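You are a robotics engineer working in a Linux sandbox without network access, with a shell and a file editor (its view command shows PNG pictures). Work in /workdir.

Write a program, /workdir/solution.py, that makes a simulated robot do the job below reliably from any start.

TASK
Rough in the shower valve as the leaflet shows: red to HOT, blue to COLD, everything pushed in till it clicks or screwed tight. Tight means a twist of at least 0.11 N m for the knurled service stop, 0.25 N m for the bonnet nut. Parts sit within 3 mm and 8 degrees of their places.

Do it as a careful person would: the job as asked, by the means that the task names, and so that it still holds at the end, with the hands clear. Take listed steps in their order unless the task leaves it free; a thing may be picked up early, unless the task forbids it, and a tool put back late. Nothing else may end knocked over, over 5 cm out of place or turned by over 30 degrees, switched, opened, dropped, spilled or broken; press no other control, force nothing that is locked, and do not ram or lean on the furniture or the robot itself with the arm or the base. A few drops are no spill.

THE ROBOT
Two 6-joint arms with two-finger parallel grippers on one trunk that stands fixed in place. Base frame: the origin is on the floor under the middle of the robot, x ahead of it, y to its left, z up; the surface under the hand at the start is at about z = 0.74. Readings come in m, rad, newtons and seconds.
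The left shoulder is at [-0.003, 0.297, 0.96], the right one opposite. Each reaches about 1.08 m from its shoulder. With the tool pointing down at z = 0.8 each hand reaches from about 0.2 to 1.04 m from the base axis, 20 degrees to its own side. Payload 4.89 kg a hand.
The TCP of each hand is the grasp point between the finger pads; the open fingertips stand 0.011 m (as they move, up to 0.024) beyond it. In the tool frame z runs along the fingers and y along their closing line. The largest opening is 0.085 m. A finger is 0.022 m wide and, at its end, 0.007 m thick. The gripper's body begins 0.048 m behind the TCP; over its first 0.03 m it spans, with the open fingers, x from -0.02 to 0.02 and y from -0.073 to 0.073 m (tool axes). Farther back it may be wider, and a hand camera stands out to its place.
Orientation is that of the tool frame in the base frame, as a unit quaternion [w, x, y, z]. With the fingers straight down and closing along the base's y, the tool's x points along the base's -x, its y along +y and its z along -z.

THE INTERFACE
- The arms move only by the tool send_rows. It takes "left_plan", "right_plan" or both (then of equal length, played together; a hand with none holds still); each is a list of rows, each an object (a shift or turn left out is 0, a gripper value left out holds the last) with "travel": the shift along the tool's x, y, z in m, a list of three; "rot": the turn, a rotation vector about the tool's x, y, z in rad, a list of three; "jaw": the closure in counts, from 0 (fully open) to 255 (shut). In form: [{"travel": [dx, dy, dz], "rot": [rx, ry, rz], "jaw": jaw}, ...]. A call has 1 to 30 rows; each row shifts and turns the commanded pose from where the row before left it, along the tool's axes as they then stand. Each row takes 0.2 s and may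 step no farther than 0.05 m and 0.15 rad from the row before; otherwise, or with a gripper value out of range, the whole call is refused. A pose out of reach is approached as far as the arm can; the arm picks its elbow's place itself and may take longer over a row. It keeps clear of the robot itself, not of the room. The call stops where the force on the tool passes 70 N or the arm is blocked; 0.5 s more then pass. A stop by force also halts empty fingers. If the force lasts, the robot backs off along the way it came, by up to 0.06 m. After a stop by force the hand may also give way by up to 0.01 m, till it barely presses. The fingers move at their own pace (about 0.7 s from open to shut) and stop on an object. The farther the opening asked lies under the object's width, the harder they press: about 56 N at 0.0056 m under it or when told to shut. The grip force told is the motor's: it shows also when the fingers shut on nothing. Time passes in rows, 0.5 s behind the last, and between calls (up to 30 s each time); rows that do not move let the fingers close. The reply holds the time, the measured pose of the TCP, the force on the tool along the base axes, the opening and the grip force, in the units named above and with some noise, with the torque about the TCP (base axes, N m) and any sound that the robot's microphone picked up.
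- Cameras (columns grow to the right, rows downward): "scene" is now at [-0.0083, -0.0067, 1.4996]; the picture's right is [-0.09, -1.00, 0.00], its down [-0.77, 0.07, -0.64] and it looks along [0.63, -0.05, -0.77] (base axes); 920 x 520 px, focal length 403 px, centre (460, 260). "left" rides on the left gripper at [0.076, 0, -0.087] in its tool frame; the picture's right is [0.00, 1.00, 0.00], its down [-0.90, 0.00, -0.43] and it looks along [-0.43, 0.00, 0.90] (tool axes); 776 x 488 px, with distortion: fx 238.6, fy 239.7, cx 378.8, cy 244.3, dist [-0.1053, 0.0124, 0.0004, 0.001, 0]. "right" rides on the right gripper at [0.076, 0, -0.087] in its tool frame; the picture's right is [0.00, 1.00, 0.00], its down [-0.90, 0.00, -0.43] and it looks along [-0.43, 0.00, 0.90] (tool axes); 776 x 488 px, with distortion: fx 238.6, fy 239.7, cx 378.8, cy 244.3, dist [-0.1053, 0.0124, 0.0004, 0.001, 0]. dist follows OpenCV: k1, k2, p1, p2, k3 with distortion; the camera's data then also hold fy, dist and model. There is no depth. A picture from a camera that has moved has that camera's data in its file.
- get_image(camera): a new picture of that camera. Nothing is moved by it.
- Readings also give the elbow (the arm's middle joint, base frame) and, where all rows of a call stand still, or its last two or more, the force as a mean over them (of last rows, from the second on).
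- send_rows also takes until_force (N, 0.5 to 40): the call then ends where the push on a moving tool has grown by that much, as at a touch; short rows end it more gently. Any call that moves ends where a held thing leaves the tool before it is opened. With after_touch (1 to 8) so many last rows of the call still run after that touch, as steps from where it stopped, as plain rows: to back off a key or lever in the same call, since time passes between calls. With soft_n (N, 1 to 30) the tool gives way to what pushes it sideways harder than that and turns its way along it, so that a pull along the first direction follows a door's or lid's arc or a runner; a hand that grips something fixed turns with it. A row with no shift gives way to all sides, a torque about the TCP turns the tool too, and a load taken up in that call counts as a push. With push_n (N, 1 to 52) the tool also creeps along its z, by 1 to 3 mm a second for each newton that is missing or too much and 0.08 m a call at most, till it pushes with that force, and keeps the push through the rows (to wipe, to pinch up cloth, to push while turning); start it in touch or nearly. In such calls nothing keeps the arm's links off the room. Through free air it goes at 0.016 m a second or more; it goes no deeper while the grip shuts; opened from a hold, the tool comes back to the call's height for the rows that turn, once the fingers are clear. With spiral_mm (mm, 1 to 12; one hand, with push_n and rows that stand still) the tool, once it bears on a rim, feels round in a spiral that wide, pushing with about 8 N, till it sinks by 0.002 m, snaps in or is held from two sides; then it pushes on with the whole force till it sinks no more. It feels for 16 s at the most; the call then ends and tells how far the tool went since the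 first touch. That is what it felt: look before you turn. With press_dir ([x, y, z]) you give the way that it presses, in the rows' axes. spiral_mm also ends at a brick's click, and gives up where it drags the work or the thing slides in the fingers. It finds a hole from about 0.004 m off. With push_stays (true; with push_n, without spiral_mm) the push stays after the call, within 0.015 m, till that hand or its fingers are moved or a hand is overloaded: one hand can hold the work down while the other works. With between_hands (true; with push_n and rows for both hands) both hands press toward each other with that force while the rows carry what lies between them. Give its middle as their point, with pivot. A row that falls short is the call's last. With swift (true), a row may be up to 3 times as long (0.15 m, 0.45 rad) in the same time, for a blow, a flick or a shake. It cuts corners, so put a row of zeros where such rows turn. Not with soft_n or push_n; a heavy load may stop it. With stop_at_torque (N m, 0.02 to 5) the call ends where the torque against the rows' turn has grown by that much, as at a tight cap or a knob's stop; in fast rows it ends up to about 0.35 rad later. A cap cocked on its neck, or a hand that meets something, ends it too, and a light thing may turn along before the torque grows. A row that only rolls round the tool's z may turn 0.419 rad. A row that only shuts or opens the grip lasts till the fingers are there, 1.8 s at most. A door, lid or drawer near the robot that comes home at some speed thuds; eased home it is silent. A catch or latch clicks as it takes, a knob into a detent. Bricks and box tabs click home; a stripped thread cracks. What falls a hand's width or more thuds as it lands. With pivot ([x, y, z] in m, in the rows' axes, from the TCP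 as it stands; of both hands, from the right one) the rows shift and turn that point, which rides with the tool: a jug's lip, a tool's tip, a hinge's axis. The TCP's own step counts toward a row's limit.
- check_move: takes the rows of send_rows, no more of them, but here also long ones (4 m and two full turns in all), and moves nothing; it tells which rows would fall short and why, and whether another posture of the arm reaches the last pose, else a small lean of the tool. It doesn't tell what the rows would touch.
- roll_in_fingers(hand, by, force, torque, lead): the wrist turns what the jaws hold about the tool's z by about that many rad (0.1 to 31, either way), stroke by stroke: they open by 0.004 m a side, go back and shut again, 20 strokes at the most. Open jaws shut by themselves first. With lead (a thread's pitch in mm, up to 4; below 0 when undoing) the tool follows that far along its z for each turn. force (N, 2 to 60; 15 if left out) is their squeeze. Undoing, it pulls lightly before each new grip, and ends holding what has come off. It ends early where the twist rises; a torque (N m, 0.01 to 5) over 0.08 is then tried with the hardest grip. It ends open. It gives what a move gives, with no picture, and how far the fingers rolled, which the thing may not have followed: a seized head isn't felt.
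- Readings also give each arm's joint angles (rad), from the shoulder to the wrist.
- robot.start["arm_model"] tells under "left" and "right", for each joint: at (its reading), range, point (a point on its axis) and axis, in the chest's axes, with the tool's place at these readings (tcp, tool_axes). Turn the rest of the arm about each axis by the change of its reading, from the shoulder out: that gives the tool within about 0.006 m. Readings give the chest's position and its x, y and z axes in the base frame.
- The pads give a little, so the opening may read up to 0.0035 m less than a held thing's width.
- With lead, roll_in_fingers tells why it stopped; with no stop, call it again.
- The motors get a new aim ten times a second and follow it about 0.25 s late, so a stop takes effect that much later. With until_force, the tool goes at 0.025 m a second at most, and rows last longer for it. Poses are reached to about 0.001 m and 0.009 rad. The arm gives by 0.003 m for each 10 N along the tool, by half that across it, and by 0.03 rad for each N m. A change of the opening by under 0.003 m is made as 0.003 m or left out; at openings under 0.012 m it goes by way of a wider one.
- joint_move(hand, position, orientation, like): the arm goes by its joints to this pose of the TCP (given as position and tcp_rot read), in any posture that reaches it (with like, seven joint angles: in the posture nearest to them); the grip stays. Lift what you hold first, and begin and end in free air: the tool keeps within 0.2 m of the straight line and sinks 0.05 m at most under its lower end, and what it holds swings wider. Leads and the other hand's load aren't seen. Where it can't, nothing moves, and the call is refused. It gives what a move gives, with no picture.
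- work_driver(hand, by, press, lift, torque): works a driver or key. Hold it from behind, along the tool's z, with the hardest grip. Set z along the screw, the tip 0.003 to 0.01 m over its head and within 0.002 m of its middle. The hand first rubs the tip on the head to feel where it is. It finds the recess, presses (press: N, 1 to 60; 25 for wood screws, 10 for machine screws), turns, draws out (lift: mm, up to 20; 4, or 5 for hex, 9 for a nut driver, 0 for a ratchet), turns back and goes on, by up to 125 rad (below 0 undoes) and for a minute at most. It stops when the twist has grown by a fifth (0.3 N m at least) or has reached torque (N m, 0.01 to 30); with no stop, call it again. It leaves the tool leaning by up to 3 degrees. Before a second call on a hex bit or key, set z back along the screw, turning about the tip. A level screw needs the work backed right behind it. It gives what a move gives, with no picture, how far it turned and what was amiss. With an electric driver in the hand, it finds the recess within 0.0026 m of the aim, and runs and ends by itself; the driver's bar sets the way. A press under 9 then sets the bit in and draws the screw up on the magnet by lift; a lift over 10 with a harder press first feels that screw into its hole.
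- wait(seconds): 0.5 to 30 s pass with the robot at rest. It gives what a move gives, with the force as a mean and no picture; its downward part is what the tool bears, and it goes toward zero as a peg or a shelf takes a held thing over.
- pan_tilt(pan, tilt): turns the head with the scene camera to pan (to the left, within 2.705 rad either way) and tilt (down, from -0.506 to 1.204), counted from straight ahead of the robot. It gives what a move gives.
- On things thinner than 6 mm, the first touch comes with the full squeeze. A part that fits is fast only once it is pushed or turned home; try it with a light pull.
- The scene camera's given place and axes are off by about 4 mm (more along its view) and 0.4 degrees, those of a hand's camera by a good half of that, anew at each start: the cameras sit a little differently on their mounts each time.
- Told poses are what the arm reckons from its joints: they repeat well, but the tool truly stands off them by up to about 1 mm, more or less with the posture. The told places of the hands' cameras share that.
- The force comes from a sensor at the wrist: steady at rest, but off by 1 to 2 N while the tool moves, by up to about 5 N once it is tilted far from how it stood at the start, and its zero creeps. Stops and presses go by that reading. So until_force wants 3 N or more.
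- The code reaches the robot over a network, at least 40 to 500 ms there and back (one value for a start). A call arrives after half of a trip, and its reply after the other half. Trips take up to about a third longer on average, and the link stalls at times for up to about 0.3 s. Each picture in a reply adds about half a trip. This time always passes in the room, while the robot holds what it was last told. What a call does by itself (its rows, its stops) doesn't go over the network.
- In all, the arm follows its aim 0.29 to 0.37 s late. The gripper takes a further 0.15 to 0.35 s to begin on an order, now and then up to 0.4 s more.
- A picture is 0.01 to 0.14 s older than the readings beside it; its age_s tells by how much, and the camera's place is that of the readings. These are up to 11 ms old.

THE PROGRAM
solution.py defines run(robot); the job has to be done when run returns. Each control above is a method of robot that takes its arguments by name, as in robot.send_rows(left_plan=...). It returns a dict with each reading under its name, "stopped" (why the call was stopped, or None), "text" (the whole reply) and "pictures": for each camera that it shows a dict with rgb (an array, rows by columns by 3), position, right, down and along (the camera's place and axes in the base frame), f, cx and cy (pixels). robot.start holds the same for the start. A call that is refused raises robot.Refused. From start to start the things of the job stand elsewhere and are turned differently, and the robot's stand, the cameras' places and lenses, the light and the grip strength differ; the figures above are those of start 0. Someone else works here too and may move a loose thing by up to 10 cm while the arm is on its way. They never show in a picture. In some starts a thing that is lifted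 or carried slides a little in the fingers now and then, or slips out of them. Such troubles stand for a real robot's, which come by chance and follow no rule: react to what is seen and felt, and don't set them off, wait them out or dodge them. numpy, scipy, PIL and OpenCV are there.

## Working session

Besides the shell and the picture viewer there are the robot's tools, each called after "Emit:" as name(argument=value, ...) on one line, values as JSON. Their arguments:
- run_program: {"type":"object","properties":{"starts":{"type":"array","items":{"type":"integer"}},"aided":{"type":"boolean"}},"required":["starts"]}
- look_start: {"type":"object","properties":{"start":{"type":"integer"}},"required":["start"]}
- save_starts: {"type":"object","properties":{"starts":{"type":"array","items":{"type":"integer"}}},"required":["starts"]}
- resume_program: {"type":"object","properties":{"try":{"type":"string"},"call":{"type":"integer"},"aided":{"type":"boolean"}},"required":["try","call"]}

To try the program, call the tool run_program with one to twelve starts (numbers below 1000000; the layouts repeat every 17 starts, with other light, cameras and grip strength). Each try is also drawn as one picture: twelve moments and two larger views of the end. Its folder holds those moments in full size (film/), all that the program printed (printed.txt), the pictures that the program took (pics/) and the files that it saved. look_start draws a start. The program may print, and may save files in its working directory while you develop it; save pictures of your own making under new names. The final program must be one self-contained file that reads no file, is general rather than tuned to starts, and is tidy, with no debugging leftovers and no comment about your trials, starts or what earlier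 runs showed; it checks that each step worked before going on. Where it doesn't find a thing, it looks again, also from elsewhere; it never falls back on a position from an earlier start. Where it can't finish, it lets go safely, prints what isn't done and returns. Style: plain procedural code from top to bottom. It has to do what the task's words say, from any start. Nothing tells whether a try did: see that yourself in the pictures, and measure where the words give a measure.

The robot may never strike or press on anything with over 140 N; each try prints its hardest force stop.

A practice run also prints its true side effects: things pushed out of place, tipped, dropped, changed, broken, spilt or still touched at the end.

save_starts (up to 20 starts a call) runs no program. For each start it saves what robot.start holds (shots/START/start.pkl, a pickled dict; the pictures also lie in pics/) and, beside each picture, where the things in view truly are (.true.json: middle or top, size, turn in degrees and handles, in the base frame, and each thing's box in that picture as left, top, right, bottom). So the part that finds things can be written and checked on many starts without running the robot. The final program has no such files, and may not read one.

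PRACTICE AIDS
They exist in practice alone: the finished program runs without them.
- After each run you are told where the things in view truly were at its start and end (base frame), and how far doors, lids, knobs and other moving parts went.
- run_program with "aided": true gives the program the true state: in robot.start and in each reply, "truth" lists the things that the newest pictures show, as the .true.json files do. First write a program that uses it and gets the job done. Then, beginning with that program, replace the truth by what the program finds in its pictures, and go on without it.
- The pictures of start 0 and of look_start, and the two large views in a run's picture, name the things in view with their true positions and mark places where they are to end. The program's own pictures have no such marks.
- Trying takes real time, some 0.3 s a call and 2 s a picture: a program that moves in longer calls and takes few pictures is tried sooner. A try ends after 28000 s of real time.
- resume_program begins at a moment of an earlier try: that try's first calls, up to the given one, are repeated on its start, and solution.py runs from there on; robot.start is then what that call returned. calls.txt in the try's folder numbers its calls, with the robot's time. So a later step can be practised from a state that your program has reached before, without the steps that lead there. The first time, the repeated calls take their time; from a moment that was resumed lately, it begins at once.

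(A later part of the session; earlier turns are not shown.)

View /workdir/w/scenes0.png

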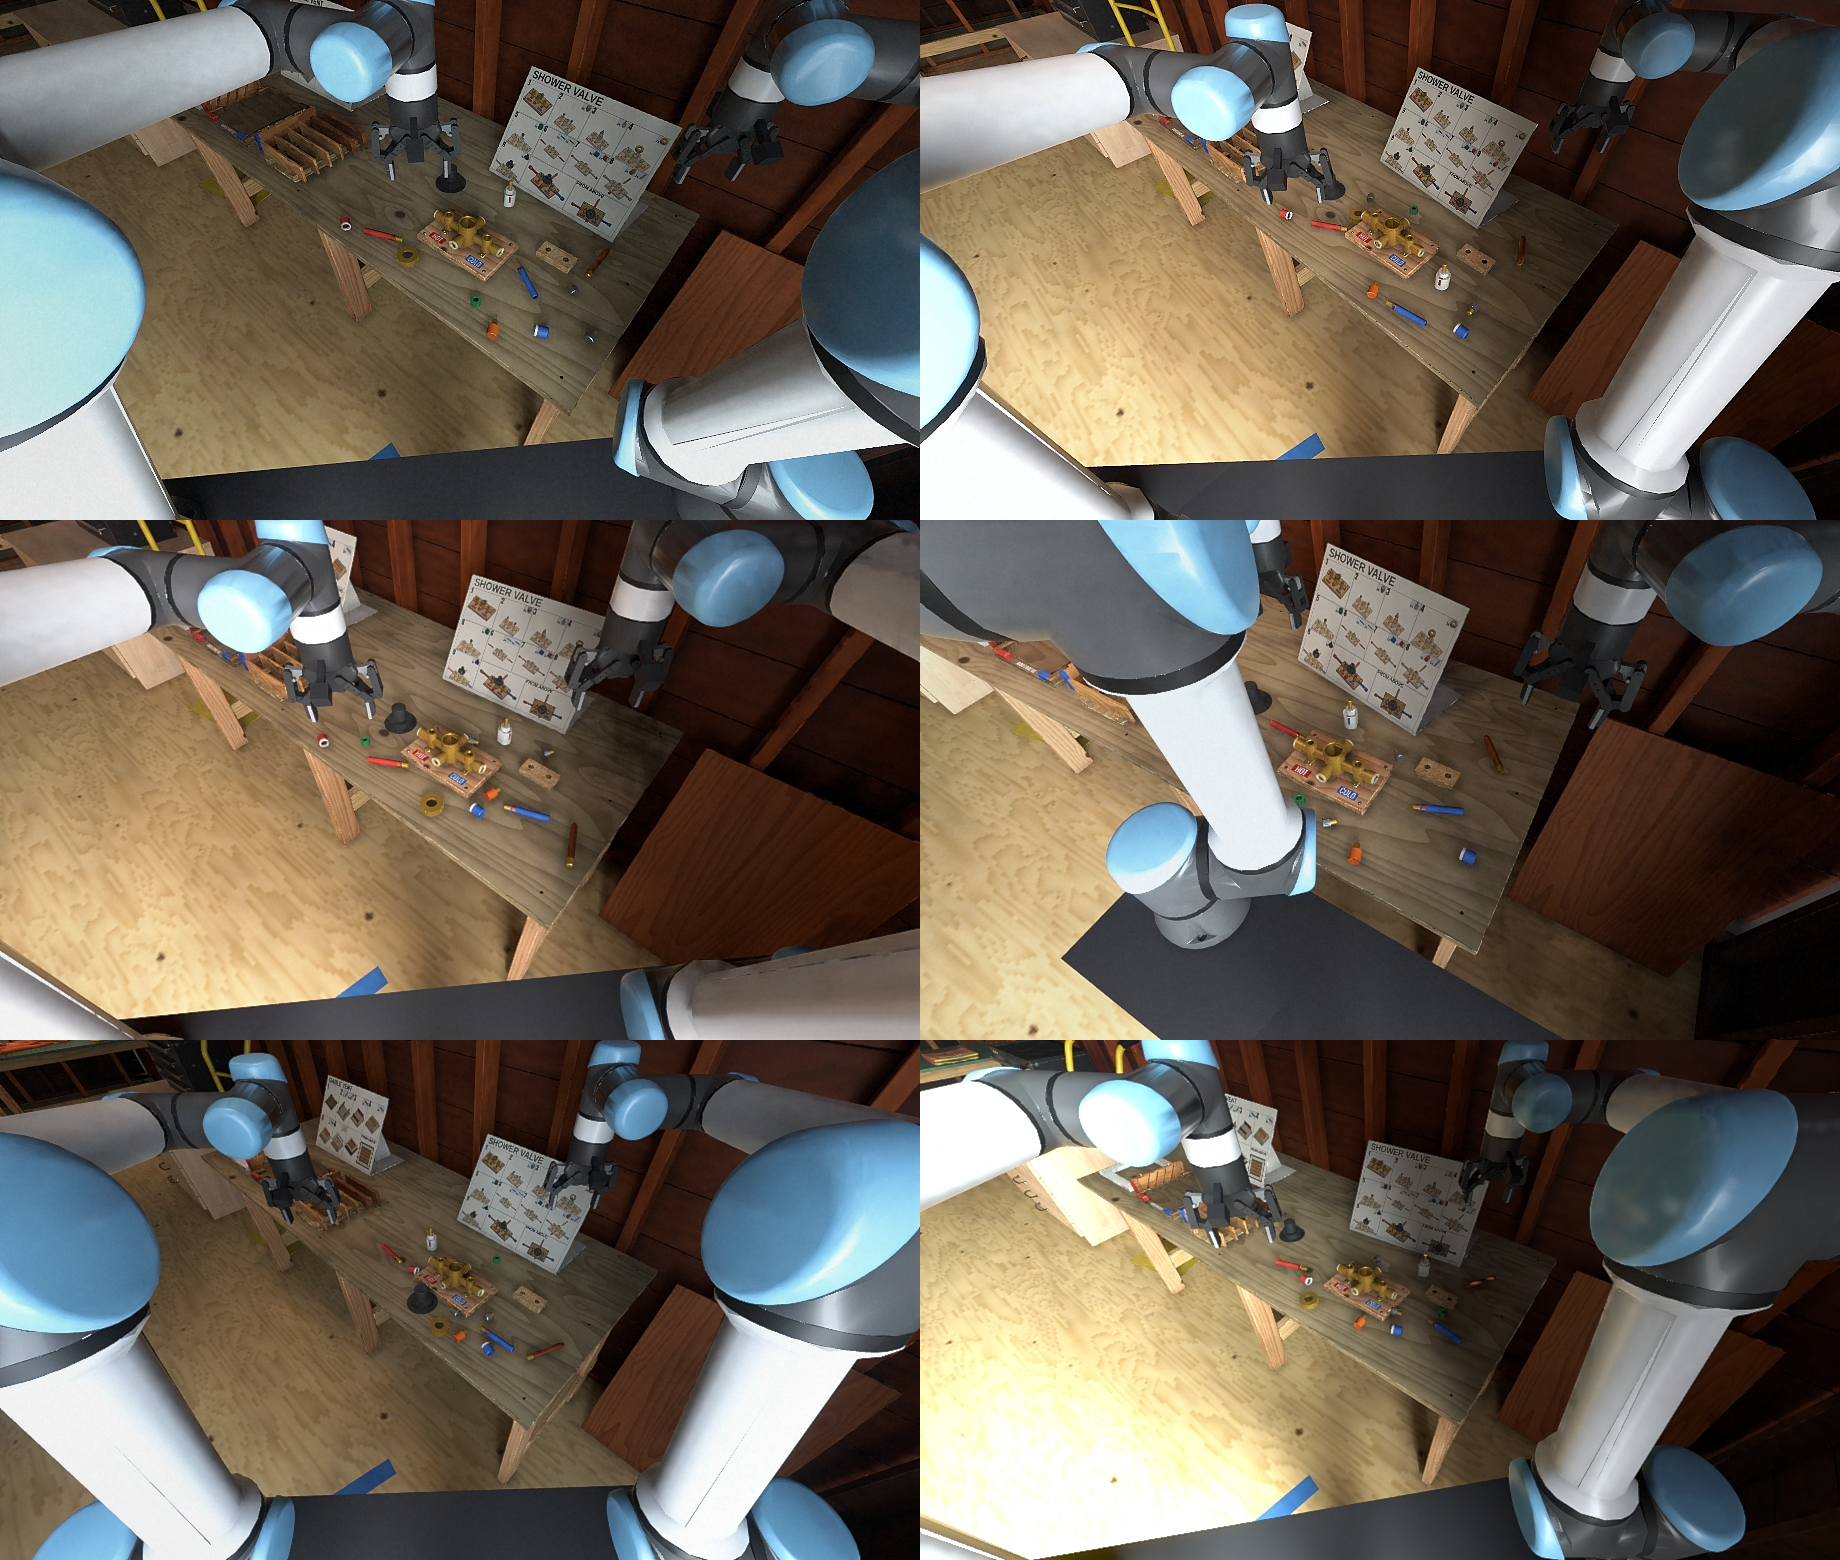

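View /workdir/w/scenes1.png

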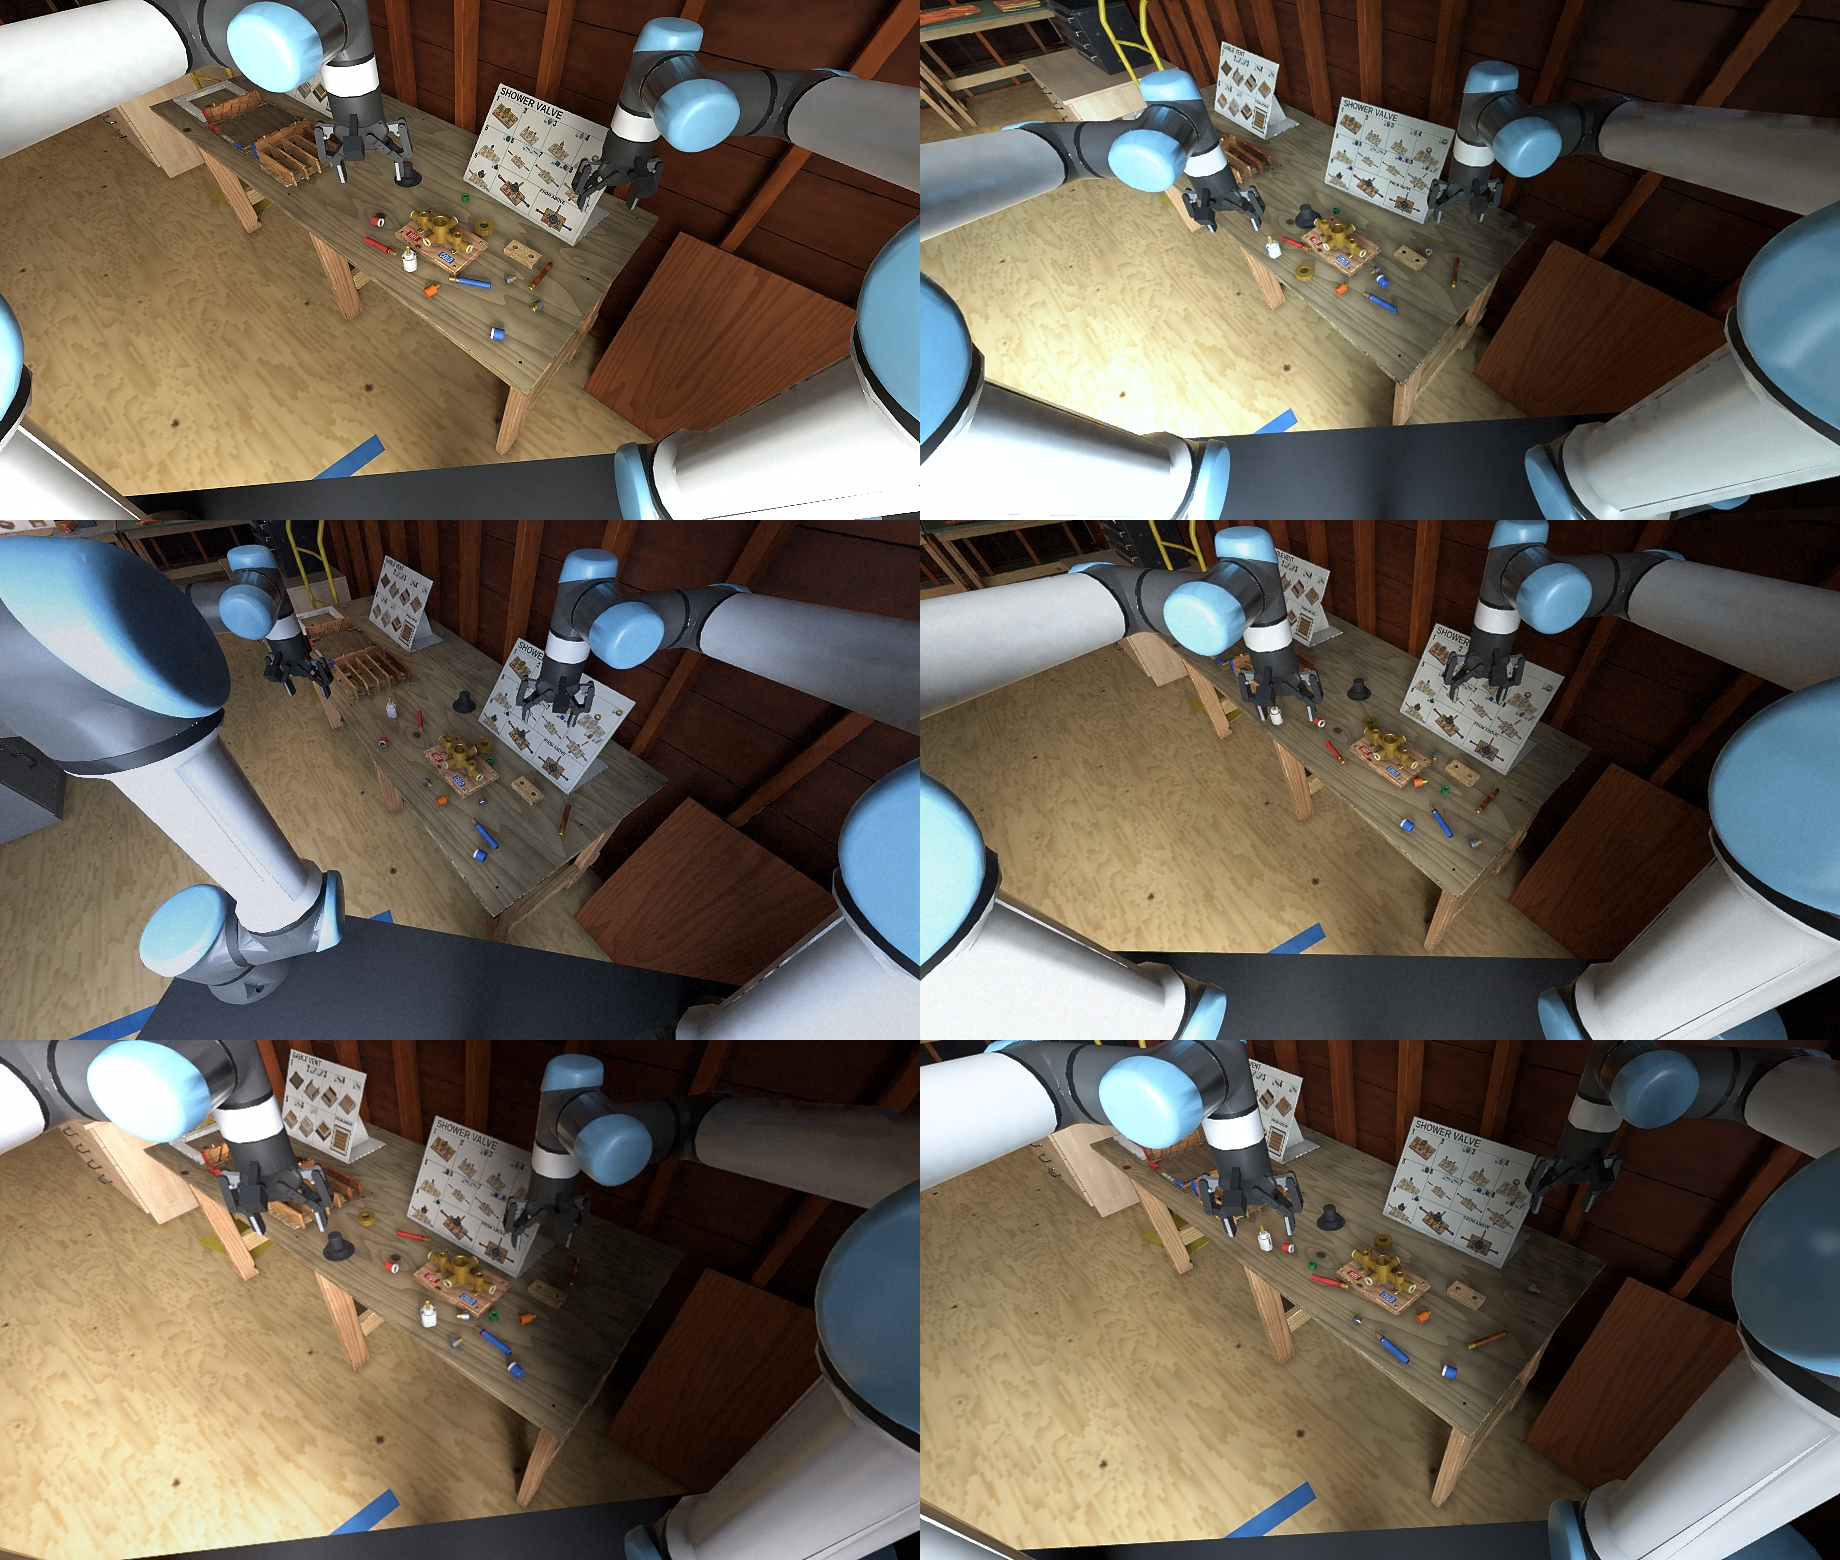

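View /workdir/w/scenes2.png

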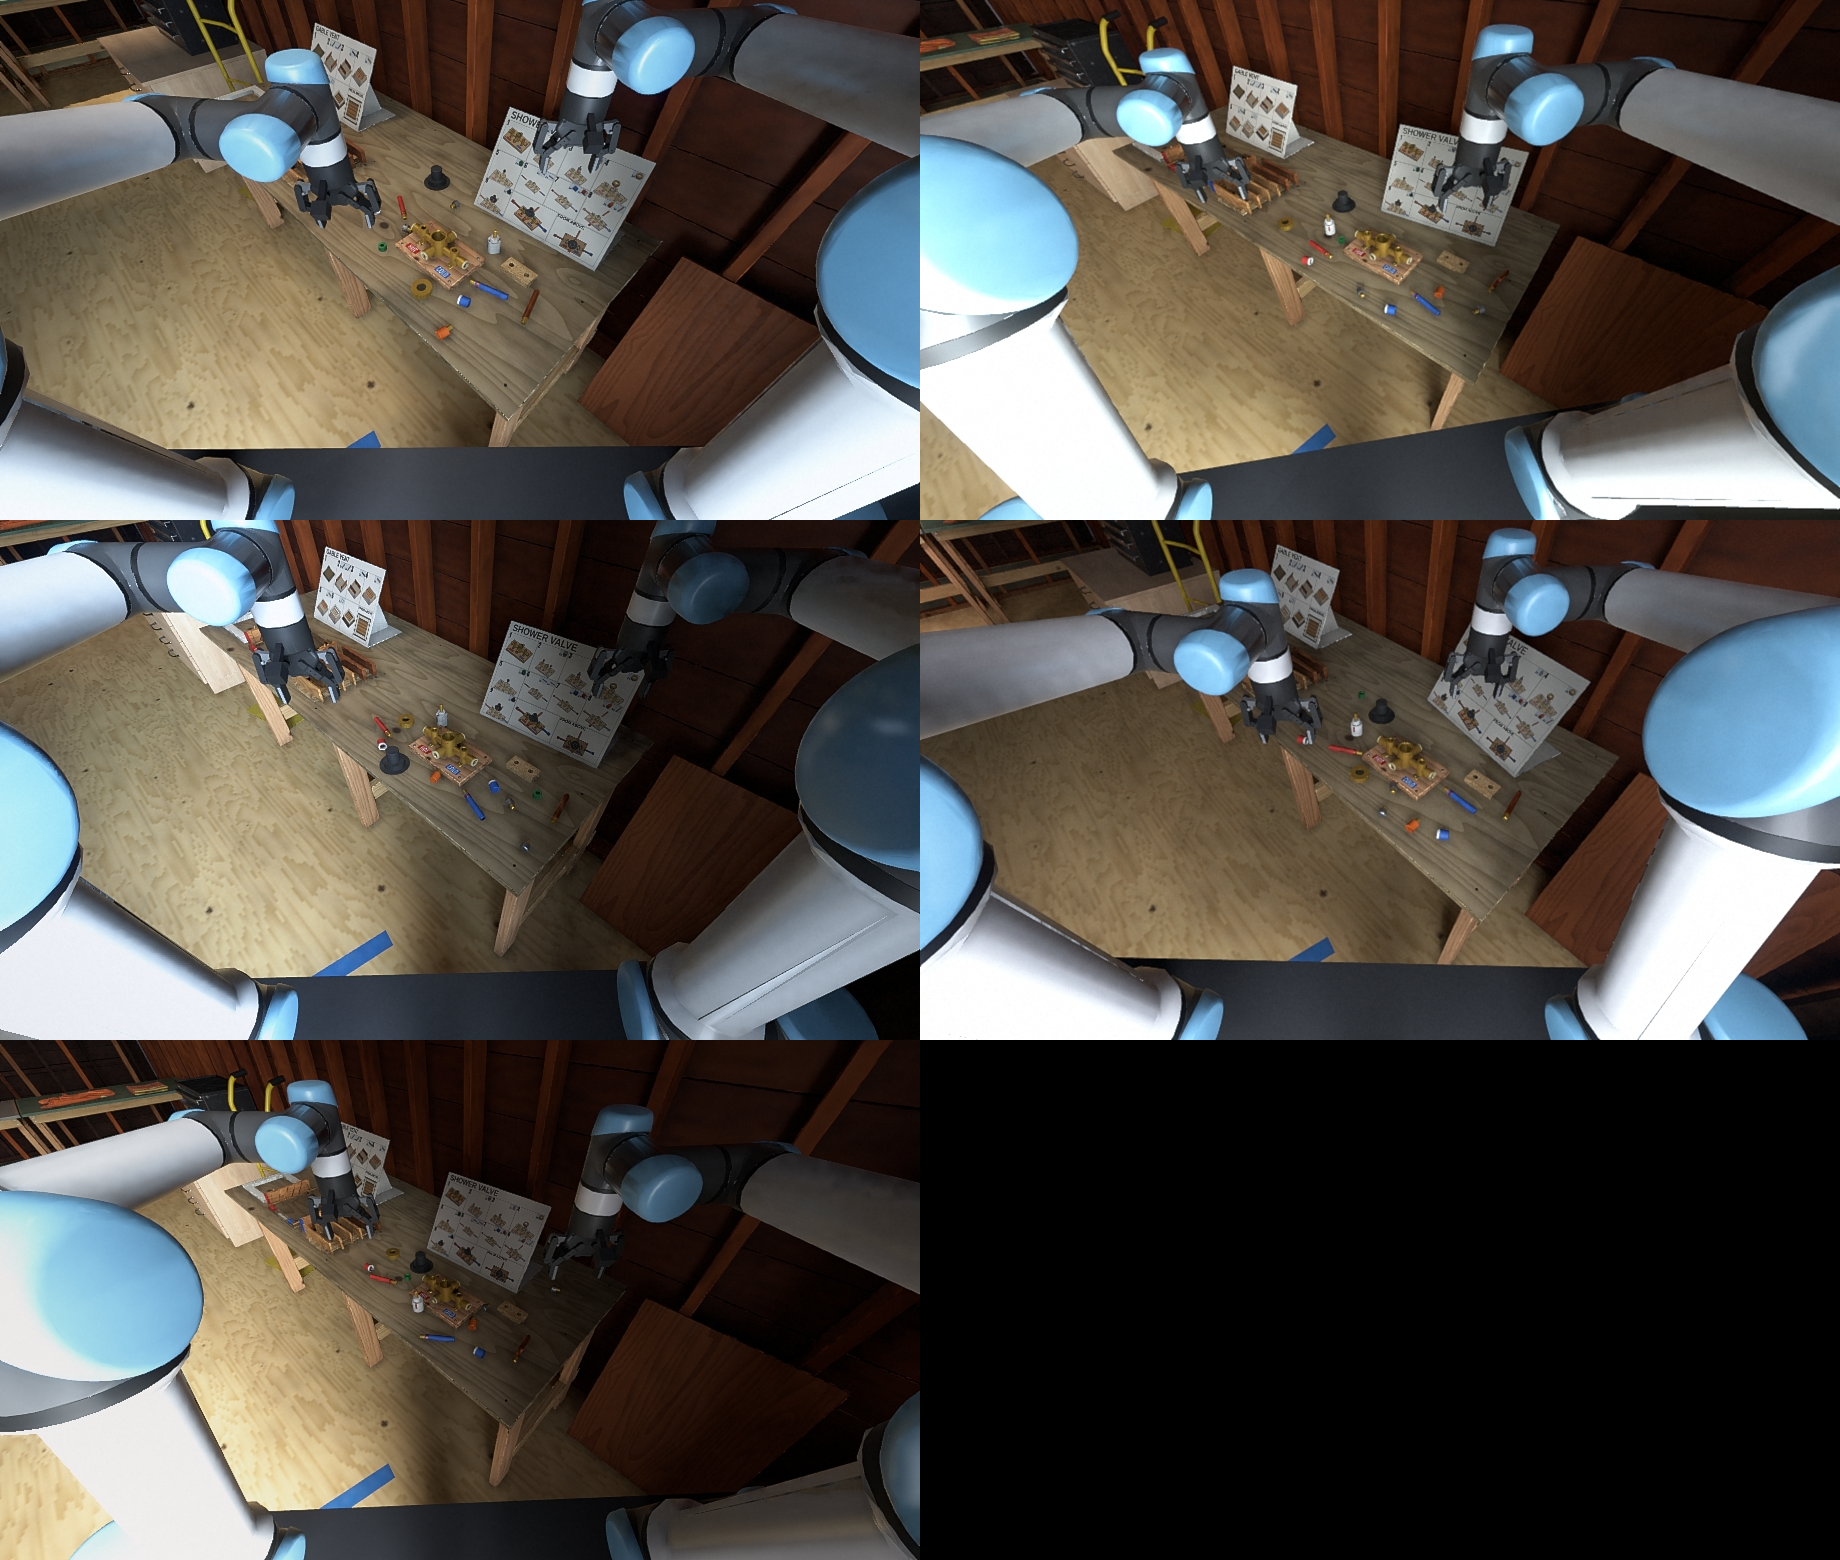

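```bash
cd /workdir; cat > w/tab.py <<'E'
import json,pickle,collections,numpy as np
T=collections.defaultdict(list)
for s in range(17):
    seen={}
    for c in ['scene','left','right']:
        for t in json.load(open(f'shots/{s}/pics/000_{c}.true.json'))['things']:
            seen[(t['name'],tuple(t['centre']))]=t
    for t in seen.values(): T[t['name']].append((s,t))
    d=pickle.load(open(f'shots/{s}/start.pkl','rb'))
    print(s,d['left_position'],d['right_position'],d['chest position'],[ (round(p['f']),p['rgb'].shape[1]) for p in d['pictures'].values()], np.round(d['pictures']['left']['position']-d['left_position'],3),np.round(d['pictures']['left']['along'],2))
for n,l in T.items():
    print(n,set(tuple(t['size']) for s,t in l), set(t['tilt'] for s,t in l), set(t['foot_top_z'][0] for s,t in l))
    print('  ',' '.join(f"{s}:({t['centre'][0]:.2f},{t['centre'][1]:.2f},{t['yaw']:.0f})" for s,t in l))
E
python3 w/tab.py
```

```text
0 [0.5607, 0.0128, 1.0613] [0.4965, -0.4737, 1.0723] [-0.0001, -0.0001, 0.9599] [(403, 920), (239, 776), (239, 776)] [-0.076  0.001  0.086] [ 0.43 -0.   -0.9 ]
1 [0.5431, 0.1381, 1.0458] [0.678, -0.4352, 1.0477] [0.0, -0.0001, 0.9601] [(387, 920), (239, 776), (239, 776)] [-0.076  0.001  0.086] [ 0.43 -0.   -0.9 ]
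2 [0.5427, 0.1412, 1.0493] [0.4819, -0.286, 1.0954] [-0.0001, 0.0002, 0.9599] [(410, 920), (239, 776), (239, 776)] [-0.076  0.001  0.086] [ 0.43  0.   -0.9 ]
3 [0.5185, 0.5727, 1.0279] [0.473, 0.0349, 1.0875] [0.0001, 0.0, 0.9599] [(423, 920), (239, 776), (239, 776)] [-0.076  0.001  0.086] [ 0.43 -0.   -0.9 ]
4 [0.6563, 0.3007, 1.0473] [0.6785, -0.2839, 1.0627] [-0.0, 0.0, 0.9601] [(353, 920), (239, 776), (239, 776)] [-0.076  0.001  0.086] [ 0.43 -0.   -0.9 ]
5 [0.5405, 0.1505, 1.1129] [0.6757, -0.3683, 1.0642] [0.0001, 0.0, 0.9599] [(353, 920), (239, 776), (239, 776)] [-0.076  0.001  0.086] [ 0.43 -0.   -0.9 ]
6 [0.5518, 0.0988, 1.1085] [0.5281, -0.3262, 1.0353] [0.0002, 0.0002, 0.9601] [(383, 920), (239, 776), (239, 776)] [-0.076  0.001  0.086] [ 0.43 -0.   -0.9 ]
7 [0.5242, 0.2846, 1.013] [0.5235, -0.201, 1.0142] [0.0002, -0.0001, 0.9601] [(329, 920), (239, 776), (239, 776)] [-0.076  0.001  0.086] [ 0.43 -0.   -0.9 ]
8 [0.6014, 0.4959, 1.021] [0.554, -0.0864, 1.0513] [0.0001, 0.0001, 0.96] [(319, 920), (239, 776), (239, 776)] [-0.076  0.001  0.086] [ 0.43 -0.   -0.9 ]
9 [0.5274, 0.1912, 1.0746] [0.5849, -0.1877, 1.0786] [-0.0001, 0.0, 0.9601] [(346, 920), (239, 776), (239, 776)] [-0.076  0.001  0.086] [ 0.43  0.   -0.9 ]
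10 [0.5244, 0.1983, 1.1168] [0.5525, -0.2184, 1.0231] [0.0002, -0.0, 0.9601] [(403, 920), (239, 776), (239, 776)] [-0.076  0.002  0.086] [ 0.43 -0.   -0.9 ]
11 [0.537, 0.1605, 1.1058] [0.6054, -0.3667, 1.0864] [0.0, 0.0, 0.96] [(401, 920), (239, 776), (239, 776)] [-0.076  0.001  0.086] [ 0.43 -0.   -0.9 ]
12 [0.5157, 0.2196, 1.014] [0.5872, -0.2117, 1.0894] [-0.0001, -0.0, 0.9601] [(360, 920), (239, 776), (239, 776)] [-0.076  0.001  0.086] [ 0.43 -0.   -0.9 ]
13 [0.6823, 0.2657, 1.0371] [0.4957, -0.2615, 1.0907] [0.0, 0.0001, 0.9601] [(323, 920), (239, 776), (239, 776)] [-0.076  0.001  0.086] [ 0.43  0.   -0.9 ]
14 [0.5762, 0.2751, 1.0992] [0.6002, -0.3334, 1.0836] [0.0001, 0.0001, 0.96] [(360, 920), (239, 776), (239, 776)] [-0.076  0.001  0.086] [ 0.43  0.   -0.9 ]
15 [0.5236, 0.2011, 1.0165] [0.655, -0.1916, 1.0345] [-0.0, 0.0003, 0.9601] [(354, 920), (239, 776), (239, 776)] [-0.076  0.001  0.086] [ 0.43  0.   -0.9 ]
16 [0.653, 0.2317, 1.0904] [0.4986, -0.2566, 1.0852] [-0.0001, 0.0002, 0.9601] [(325, 920), (239, 776), (239, 776)] [-0.076  0.001  0.086] [ 0.43 -0.   -0.9 ]
valve cartridge {(0.036, 0.032, 0.08)} {0} {0.74}
   0:(0.81,-0.22,-3) 1:(0.56,-0.17,-30) 2:(0.77,-0.20,36) 3:(0.58,0.46,-163) 4:(0.92,0.06,-16) 5:(0.79,-0.28,64) 6:(0.65,0.07,-70) 7:(0.68,0.29,131) 8:(0.88,0.41,77) 9:(0.90,0.36,-102) 10:(0.62,0.00,99) 11:(0.94,0.28,57) 12:(0.69,-0.10,100) 13:(0.84,0.04,-3) 14:(0.92,0.04,123) 15:(0.85,0.10,-21) 16:(0.74,0.11,-11)
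red supply tail {(0.015, 0.015, 0.106)} {90} {0.74}
   0:(0.71,0.12,157) 1:(0.77,0.12,164) 2:(0.71,0.10,163) 3:(0.48,0.57,178) 4:(0.88,0.19,129) 5:(0.88,0.13,153) 6:(0.73,0.15,143) 7:(0.71,0.23,148) 8:(0.86,0.30,108) 9:(0.75,0.15,124) 10:(0.94,0.03,155) 11:(0.77,0.09,156) 12:(0.86,0.18,105) 13:(0.76,0.07,130) 14:(0.90,0.23,123) 15:(0.76,0.12,166) 16:(0.88,0.24,158)
red test cap {(0.024, 0.024, 0.028)} {90} {0.74}
   0:(0.76,0.23,102) 1:(0.82,0.24,154) 2:(0.80,0.28,112) 3:(0.36,0.74,155) 4:(0.80,0.11,155) 5:(0.80,0.09,138) 6:(0.82,0.16,150) 7:(0.83,0.38,166) 8:(0.72,0.39,96) 9:(0.89,0.22,139) 10:(0.81,0.09,145) 11:(0.92,0.22,161) 12:(0.85,0.26,124) 13:(0.71,0.12,153) 14:(0.82,0.23,108) 15:(0.80,0.26,158) 16:(0.95,0.31,146)
knurled service stop {(0.021, 0.021, 0.029)} {90} {0.74}
   0:(0.38,-0.32,-46) 0:(0.50,-0.31,16) 1:(0.89,0.00,-13) 1:(0.48,-0.23,141) 2:(0.76,-0.12,-112) 2:(0.70,-0.30,-81) 3:(0.54,0.31,50) 3:(0.32,0.35,-49) 4:(0.61,-0.11,-57) 4:(0.63,-0.01,39) 5:(0.63,-0.16,-139) 5:(0.86,-0.14,116) 6:(0.59,-0.18,-72) 6:(0.50,-0.23,126) 7:(0.59,-0.01,125) 7:(0.66,-0.18,156) 8:(0.58,0.21,-123) 8:(0.54,0.04,21) 9:(0.73,-0.16,169) 9:(0.43,-0.23,-68) 10:(0.54,-0.06,-60) 10:(0.62,-0.08,84) 11:(0.72,-0.45,-132) 11:(0.64,0.01,-21) 12:(0.87,0.01,134) 12:(0.76,0.15,-117) 13:(0.56,-0.04,-168) 13:(0.45,-0.35,105) 14:(0.57,-0.14,-156) 14:(0.45,-0.17,-36) 15:(0.61,-0.02,175) 15:(0.54,0.01,-17) 16:(0.73,-0.11,-53) 16:(0.81,-0.36,-115)
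blue supply tail {(0.015, 0.015, 0.106)} {90} {0.74}
   0:(0.54,-0.21,-77) 1:(0.48,-0.07,-36) 2:(0.52,-0.21,-25) 3:(0.45,0.17,23) 4:(0.53,-0.12,-43) 5:(0.55,-0.28,-52) 6:(0.59,-0.08,-18) 7:(0.49,-0.02,-36) 8:(0.43,0.02,-45) 9:(0.50,-0.15,-65) 10:(0.54,-0.14,-51) 11:(0.55,-0.06,-50) 12:(0.54,-0.08,-29) 13:(0.50,-0.21,-56) 14:(0.58,-0.04,-63) 15:(0.58,-0.20,-47) 16:(0.61,0.05,-9)
blue test cap {(0.024, 0.024, 0.028)} {90} {0.74}
   0:(0.40,-0.22,-21) 1:(0.42,-0.19,-46) 2:(0.53,-0.10,-51) 3:(0.38,0.07,3) 4:(0.50,-0.10,-67) 5:(0.57,-0.15,-25) 6:(0.43,-0.13,-18) 7:(0.55,-0.04,-62) 8:(0.37,0.02,-22) 9:(0.48,-0.06,-43) 10:(0.45,-0.18,-59) 11:(0.47,-0.18,-26) 12:(0.51,-0.01,-27) 13:(0.49,-0.11,-26) 14:(0.64,-0.11,-77) 15:(0.47,-0.14,-12) 16:(0.55,-0.08,-39)
copper riser {(0.016, 0.016, 0.113)} {90} {0.74}
   0:(0.58,-0.40,45) 1:(0.66,-0.39,70) 2:(0.43,-0.29,69) 3:(0.66,0.12,130) 4:(0.49,-0.24,21) 5:(0.72,-0.44,14) 6:(0.59,-0.27,47) 7:(0.58,-0.25,72) 8:(0.52,-0.20,76) 9:(0.57,-0.29,47) 10:(0.74,-0.40,64) 11:(0.56,-0.29,21) 12:(0.49,-0.18,63) 13:(0.54,-0.45,37) 14:(0.56,-0.27,57) 15:(0.57,-0.34,56) 16:(0.56,-0.20,57)
blanking plug {(0.023, 0.023, 0.04)} {90} {0.74}
   0:(0.41,-0.12,-111) 1:(0.55,-0.00,-108) 2:(0.58,-0.14,-147) 3:(0.28,0.27,-68) 4:(0.55,-0.03,-136) 5:(0.61,-0.06,-129) 6:(0.57,0.01,-143) 7:(0.54,0.08,-129) 8:(0.52,0.15,-135) 9:(0.63,-0.10,-168) 10:(0.59,-0.23,-165) 11:(0.64,-0.15,-143) 12:(0.42,0.03,-142) 13:(0.53,-0.27,-123) 14:(0.68,0.06,-116) 15:(0.50,-0.07,-133) 16:(0.66,-0.07,-102)
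bonnet nut {(0.053, 0.053, 0.017)} {0} {0.74}
   0:(0.63,0.06,-56) 1:(0.81,0.04,-66) 2:(0.56,0.00,-70) 3:(0.29,0.55,-113) 4:(0.58,0.03,-42) 5:(0.72,0.08,114) 6:(0.78,-0.14,-153) 7:(0.60,0.19,-28) 8:(0.77,0.06,-123) 9:(0.89,0.05,-16) 10:(1.04,0.17,-104) 11:(0.94,-0.06,79) 12:(0.55,0.10,118) 13:(0.90,0.19,136) 14:(0.93,0.16,-97) 15:(0.67,0.08,34) 16:(1.04,0.23,-37)
limit ring {(0.023, 0.023, 0.016)} {0} {0.74}
   0:(0.49,-0.09,-177) 1:(0.83,-0.12,17) 2:(0.79,0.17,-8) 3:(0.33,0.43,0) 4:(0.84,-0.15,-161) 5:(0.61,-0.29,125) 6:(0.91,-0.10,114) 7:(0.87,0.11,-95) 8:(0.70,0.03,-167) 9:(0.60,-0.17,-77) 10:(0.61,-0.15,79) 11:(0.84,0.14,73) 12:(0.69,0.22,148) 13:(0.79,0.00,-32) 14:(0.61,-0.22,-168) 15:(1.04,0.09,-161) 16:(0.89,0.16,-156)
plaster guard {(0.088, 0.088, 0.057)} {0} {0.74}
   0:(0.91,-0.06,120) 1:(0.93,0.12,-126) 2:(0.86,0.07,176) 3:(0.52,0.71,37) 4:(0.67,0.08,-80) 5:(1.06,0.14,169) 6:(1.03,0.08,152) 7:(0.83,0.20,-23) 8:(0.98,0.16,21) 9:(1.06,0.09,-88) 10:(0.91,0.24,-159) 11:(1.05,0.10,114) 12:(1.00,0.07,117) 13:(0.98,-0.02,-155) 14:(0.74,0.18,-53) 15:(0.94,0.02,-174) 16:(0.97,0.11,131)
drilled block {(0.09, 0.044, 0.02)} {0} {0.74}
   0:(0.60,-0.30,-135) 1:(0.63,-0.27,-135) 2:(0.63,-0.27,-135) 3:(0.54,0.21,-90) 4:(0.67,-0.23,-135) 5:(0.67,-0.30,-135) 6:(0.67,-0.23,-135) 7:(0.63,-0.12,-135) 8:(0.60,-0.09,-135) 9:(0.67,-0.23,-135) 10:(0.67,-0.30,-135) 11:(0.70,-0.27,-135) 12:(0.60,-0.16,-135) 13:(0.63,-0.34,-135) 14:(0.70,-0.19,-135) 15:(0.63,-0.27,-135) 16:(0.70,-0.19,-135)
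leaflet {(0.42, 0.193, 0.265)} {0} {0.74}
   0:(0.86,-0.39,-139) 1:(0.97,-0.24,-142) 3:(0.76,0.49,-103) 4:(0.99,-0.25,-135) 5:(1.00,-0.29,-128) 6:(0.92,-0.31,-140) 8:(0.82,-0.12,-134) 9:(0.88,-0.27,-134) 12:(0.82,-0.27,-131) 14:(0.91,-0.31,-129) 15:(0.90,-0.33,-148)
```

```bash
cd /workdir; cat > w/lib0.py <<'E'
import numpy as np, cv2, pickle
from scipy.spatial.transform import Rotation as Rot
S={}
def qR(q): return Rot.from_quat([q[1],q[2],q[3],q[0]]).as_matrix()
def pose(h):
    r=S['r']; return np.array(r[h+'_position']), qR(r[h+'_tcp_rot'])
def call(name,**k):
    r=getattr(S['robot'],name)(**k)
    if 'left_position' in r: S['r']=r
    return r
def goto(h,p,R,jaw=None,step=0.045,rstep=0.14,**k):
    p0,R0=pose(h); p=np.array(p,float)
    rv=Rot.from_matrix(R0.T@R).as_rotvec()
    n=max(1,int(np.ceil(max(np.linalg.norm(p-p0)/step,np.linalg.norm(rv)/rstep))))
    rows=[];Rc=R0
    for i in range(n):
        row={'travel':(Rc.T@(p-p0)/n).tolist(),'rot':(rv/n).tolist()}
        if jaw is not None: row['jaw']=jaw
        rows.append(row); Rc=Rc@Rot.from_rotvec(rv/n).as_matrix()
    for i in range(0,n,30):
        r=call('send_rows',**{h+'_plan':rows[i:i+30]},**k)
        if r['stopped']: print('stopped',r['stopped']);break
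    p1,R1=pose(h)
    print('goto err',np.round((p1-p)*1000,1),np.round(Rot.from_matrix(R.T@R1).as_rotvec(),4),r[h+'_joint angles'],r['time_s'])
    return r
def frame(z,x):
    z=np.array(z,float);z/=np.linalg.norm(z);x=np.array(x,float);x=x-z*(x@z);x/=np.linalg.norm(x)
    return np.c_[x,np.cross(z,x),z]
def down(yaw): return frame([0,0,-1],[-np.cos(yaw),-np.sin(yaw),0])
def init(robot):
    S['robot']=robot;S['r']=robot.start
E
cat w/lib0.py > solution.py; cat >> solution.py <<'E'
def run(robot):
    init(robot)
    c=np.array([0.86,-0.393,0.873]); u=np.array([-0.755,-0.656,0]); n=np.array([-0.656,0.755,0])
    r=goto('right',[0.35,-0.6,1.15],down(0))
    print(r['text']); print(r.keys(), r['pictures'].keys())
    z=-n*np.cos(0.45)+np.array([0,0,-1])*np.sin(0.45)
    R=frame(z,[0,0,1])
    goto('left',[0.68,-0.2,1.05],down(-0.855))
    for a,d,h in [(0,0.17,0.95),(-0.11,0.09,0.93),(0.0,0.09,0.93),(0.11,0.09,0.93),(0.11,0.115,0.87),(0,0.115,0.87),(-0.11,0.115,0.87)]:
        goto('left',c+u*a+n*d+[0,0,h-c[2]],R)
        r=call('get_image',camera='left')
    print(r['text']); print(r.keys())
    goto('left',[0.68,-0.2,1.05],down(-0.855))
    v=np.array([0.68,-0.085,0.74])
    for yaw,h in [(-0.785,0.2),(-0.785,0.11),(0.785,0.11),(-2.356,0.11)]:
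        R=down(yaw)
        goto('left',v+[0,0,h]-R[:,0]*0.04,R)
        r=call('get_image',camera='left')
    for yaw in [-2.356,-0.785,0.785]:
        R=down(yaw)@Rot.from_rotvec([0,-0.7,0]).as_matrix()
        goto('left',v+[0,0,0.16]+down(yaw)[:,0]*0.1,R)
        goto('left',v+[0,0,0.08]+down(yaw)[:,0]*0.12,R)
        r=call('get_image',camera='left')
        goto('left',v+[0,0,0.16]+down(yaw)[:,0]*0.1,R)
    print(r.get('truth'))
E
```

```text
(no output)
```

Emit:
run_program(starts=[0], aided=true)

```text
start 0: the program ran to its end; ended at 43 s after 37 calls; force stops 0; side effects: none; picture: runs/002_start0/film.png
truly, at the start (base frame, m): valve cartridge middle [0.81, -0.219, 0.78], turned -3.0 degrees; red supply tail middle [0.709, 0.124, 0.748], turned 157.0 degrees; red test cap middle [0.756, 0.225, 0.752], turned 102.0 degrees; knurled service stop middle [0.379, -0.323, 0.751], turned -46.0 degrees; blue supply tail middle [0.538, -0.214, 0.748], turned -77.0 degrees; blue test cap middle [0.396, -0.219, 0.752], turned -21.0 degrees; knurled service stop middle [0.502, -0.314, 0.751], turned 16.0 degrees; copper riser middle [0.576, -0.4, 0.748], turned 45.0 degrees; blanking plug middle [0.413, -0.119, 0.752], turned -111.0 degrees; bonnet nut middle [0.631, 0.062, 0.748], turned -56.0 degrees; limit ring middle [0.487, -0.089, 0.748], turned -177.0 degrees; plaster guard middle [0.909, -0.064, 0.768], turned 120.0 degrees; drilled block middle [0.598, -0.3, 0.75], turned -135.0 degrees; leaflet middle [0.86, -0.393, 0.873], turned -139.0 degrees
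truly, at the end (base frame, m): valve cartridge middle [0.81, -0.219, 0.78], turned -3.0 degrees; red supply tail middle [0.709, 0.124, 0.748], turned 157.0 degrees; red test cap middle [0.756, 0.225, 0.752], turned 102.0 degrees; knurled service stop middle [0.379, -0.323, 0.751], turned -46.0 degrees; blue supply tail middle [0.538, -0.214, 0.748], turned -77.0 degrees; blue test cap middle [0.396, -0.219, 0.752], turned -21.0 degrees; knurled service stop middle [0.502, -0.314, 0.751], turned 16.0 degrees; copper riser middle [0.576, -0.4, 0.748], turned 45.0 degrees; blanking plug middle [0.413, -0.119, 0.752], turned -111.0 degrees; bonnet nut middle [0.631, 0.062, 0.748], turned -56.0 degrees; limit ring middle [0.487, -0.089, 0.748], turned -177.0 degrees; plaster guard middle [0.909, -0.064, 0.768], turned 120.0 degrees; drilled block middle [0.598, -0.3, 0.75], turned -135.0 degrees; leaflet middle [0.86, -0.393, 0.873], turned -139.0 degrees
, 0.0, 1.066, 1.909, 1.536, 3.058] 35.5
goto err [ 72.5 -63.9 -48.4] [1.0311 0.0386 2.7364] [0.492, 0.867, 0.0, 1.066, 1.904, 1.525, 3.063] 36.7
goto err [ 0.2 -0.8  0.5] [ 0.001  -0.0011  0.007 ] [0.838, 0.908, 0.0, 1.009, 1.873, 2.272, 1.63] 40.2
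goto err [-0.4  0.3 -0.7] [ 0.0048 -0.0005 -0.0011] [0.862, 1.0, 0.0, 1.044, 1.986, 2.269, 1.669] 41.6
goto err [-0.3  0.6  1. ] [-0.0022  0.0002 -0.0072] [0.836, 0.906, 0.0, 1.009, 1.869, 2.269, 1.644] 43.1
[{'name': 'valve cartridge', 'centre': [0.81, -0.219, 0.78], 'size': [0.036, 0.032, 0.08], 'yaw': -3.0, 'tilt': 0, 'foot_top_z': [0.74, 0.82]}, {'name': 'red supply tail', 'centre': [0.709, 0.124, 0.748], 'size': [0.015, 0.015, 0.106], 'yaw': 157.0, 'tilt': 90, 'foot_top_z': [0.74, 0.755]}, {'name': 'red test cap', 'centre': [0.756, 0.225, 0.752], 'size': [0.024, 0.024, 0.028], 'yaw': 102.0, 'tilt': 90, 'foot_top_z': [0.74, 0.764]}, {'name': 'knurled service stop', 'centre': [0.379, -0.323, 0.751], 'size': [0.021, 0.021, 0.029], 'yaw': -46.0, 'tilt': 90, 'foot_top_z': [0.74, 0.761]}, {'name': 'blue supply tail', 'centre': [0.538, -0.214, 0.748], 'size': [0.015, 0.015, 0.106], 'yaw': -77.0, 'tilt': 90, 'foot_top_z': [0.74, 0.755]}, {'name': 'blue test cap', 'centre': [0.396, -0.219, 0.752], 'size': [0.024, 0.024, 0.028], 'yaw': -21.0, 'tilt': 90, 'foot_top_z': [0.74, 0.764]}, {'name': 'knurled service stop', 'centre': [0.502, -0.314, 0.751], 'size': [0.021, 0.021, 0.029], 'yaw': 16.0, 'tilt': 90, 'foot_top_z': [0.74, 0.761]}, {'name': 'copper riser', 'centre': [0.576, -0.4, 0.748], 'size': [0.016, 0.016, 0.113], 'yaw': 45.0, 'tilt': 90, 'foot_top_z': [0.74, 0.756]}, {'name': 'blanking plug', 'centre': [0.413, -0.119, 0.752], 'size': [0.023, 0.023, 0.04], 'yaw': -111.0, 'tilt': 90, 'foot_top_z': [0.74, 0.763]}, {'name': 'bonnet nut', 'centre': [0.631, 0.062, 0.748], 'size': [0.053, 0.053, 0.017], 'yaw': -56.0, 'tilt': 0, 'foot_top_z': [0.74, 0.757]}, {'name': 'limit ring', 'centre': [0.487, -0.089, 0.748], 'size': [0.023, 0.023, 0.016], 'yaw': -177.0, 'tilt': 0, 'foot_top_z':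 [0.74, 0.756]}, {'name': 'plaster guard', 'centre': [0.909, -0.064, 0.768], 'size': [0.088, 0.088, 0.057], 'yaw': 120.0, 'tilt': 0, 'foot_top_z': [0.74, 0.797]}, {'name': 'drilled block', 'centre': [0.598, -0.3, 0.75], 'size': [0.09, 0.044, 0.02], 'yaw': -135.0, 'tilt': 0, 'foot_top_z': [0.74, 0.76]}, {'name': 'leaflet', 'centre': [0.86, -0.393, 0.873], 'size': [0.42, 0.193, 0.265], 'yaw': -139.0, 'tilt': 0, 'foot_top_z': [0.74, 1.005]}]
```

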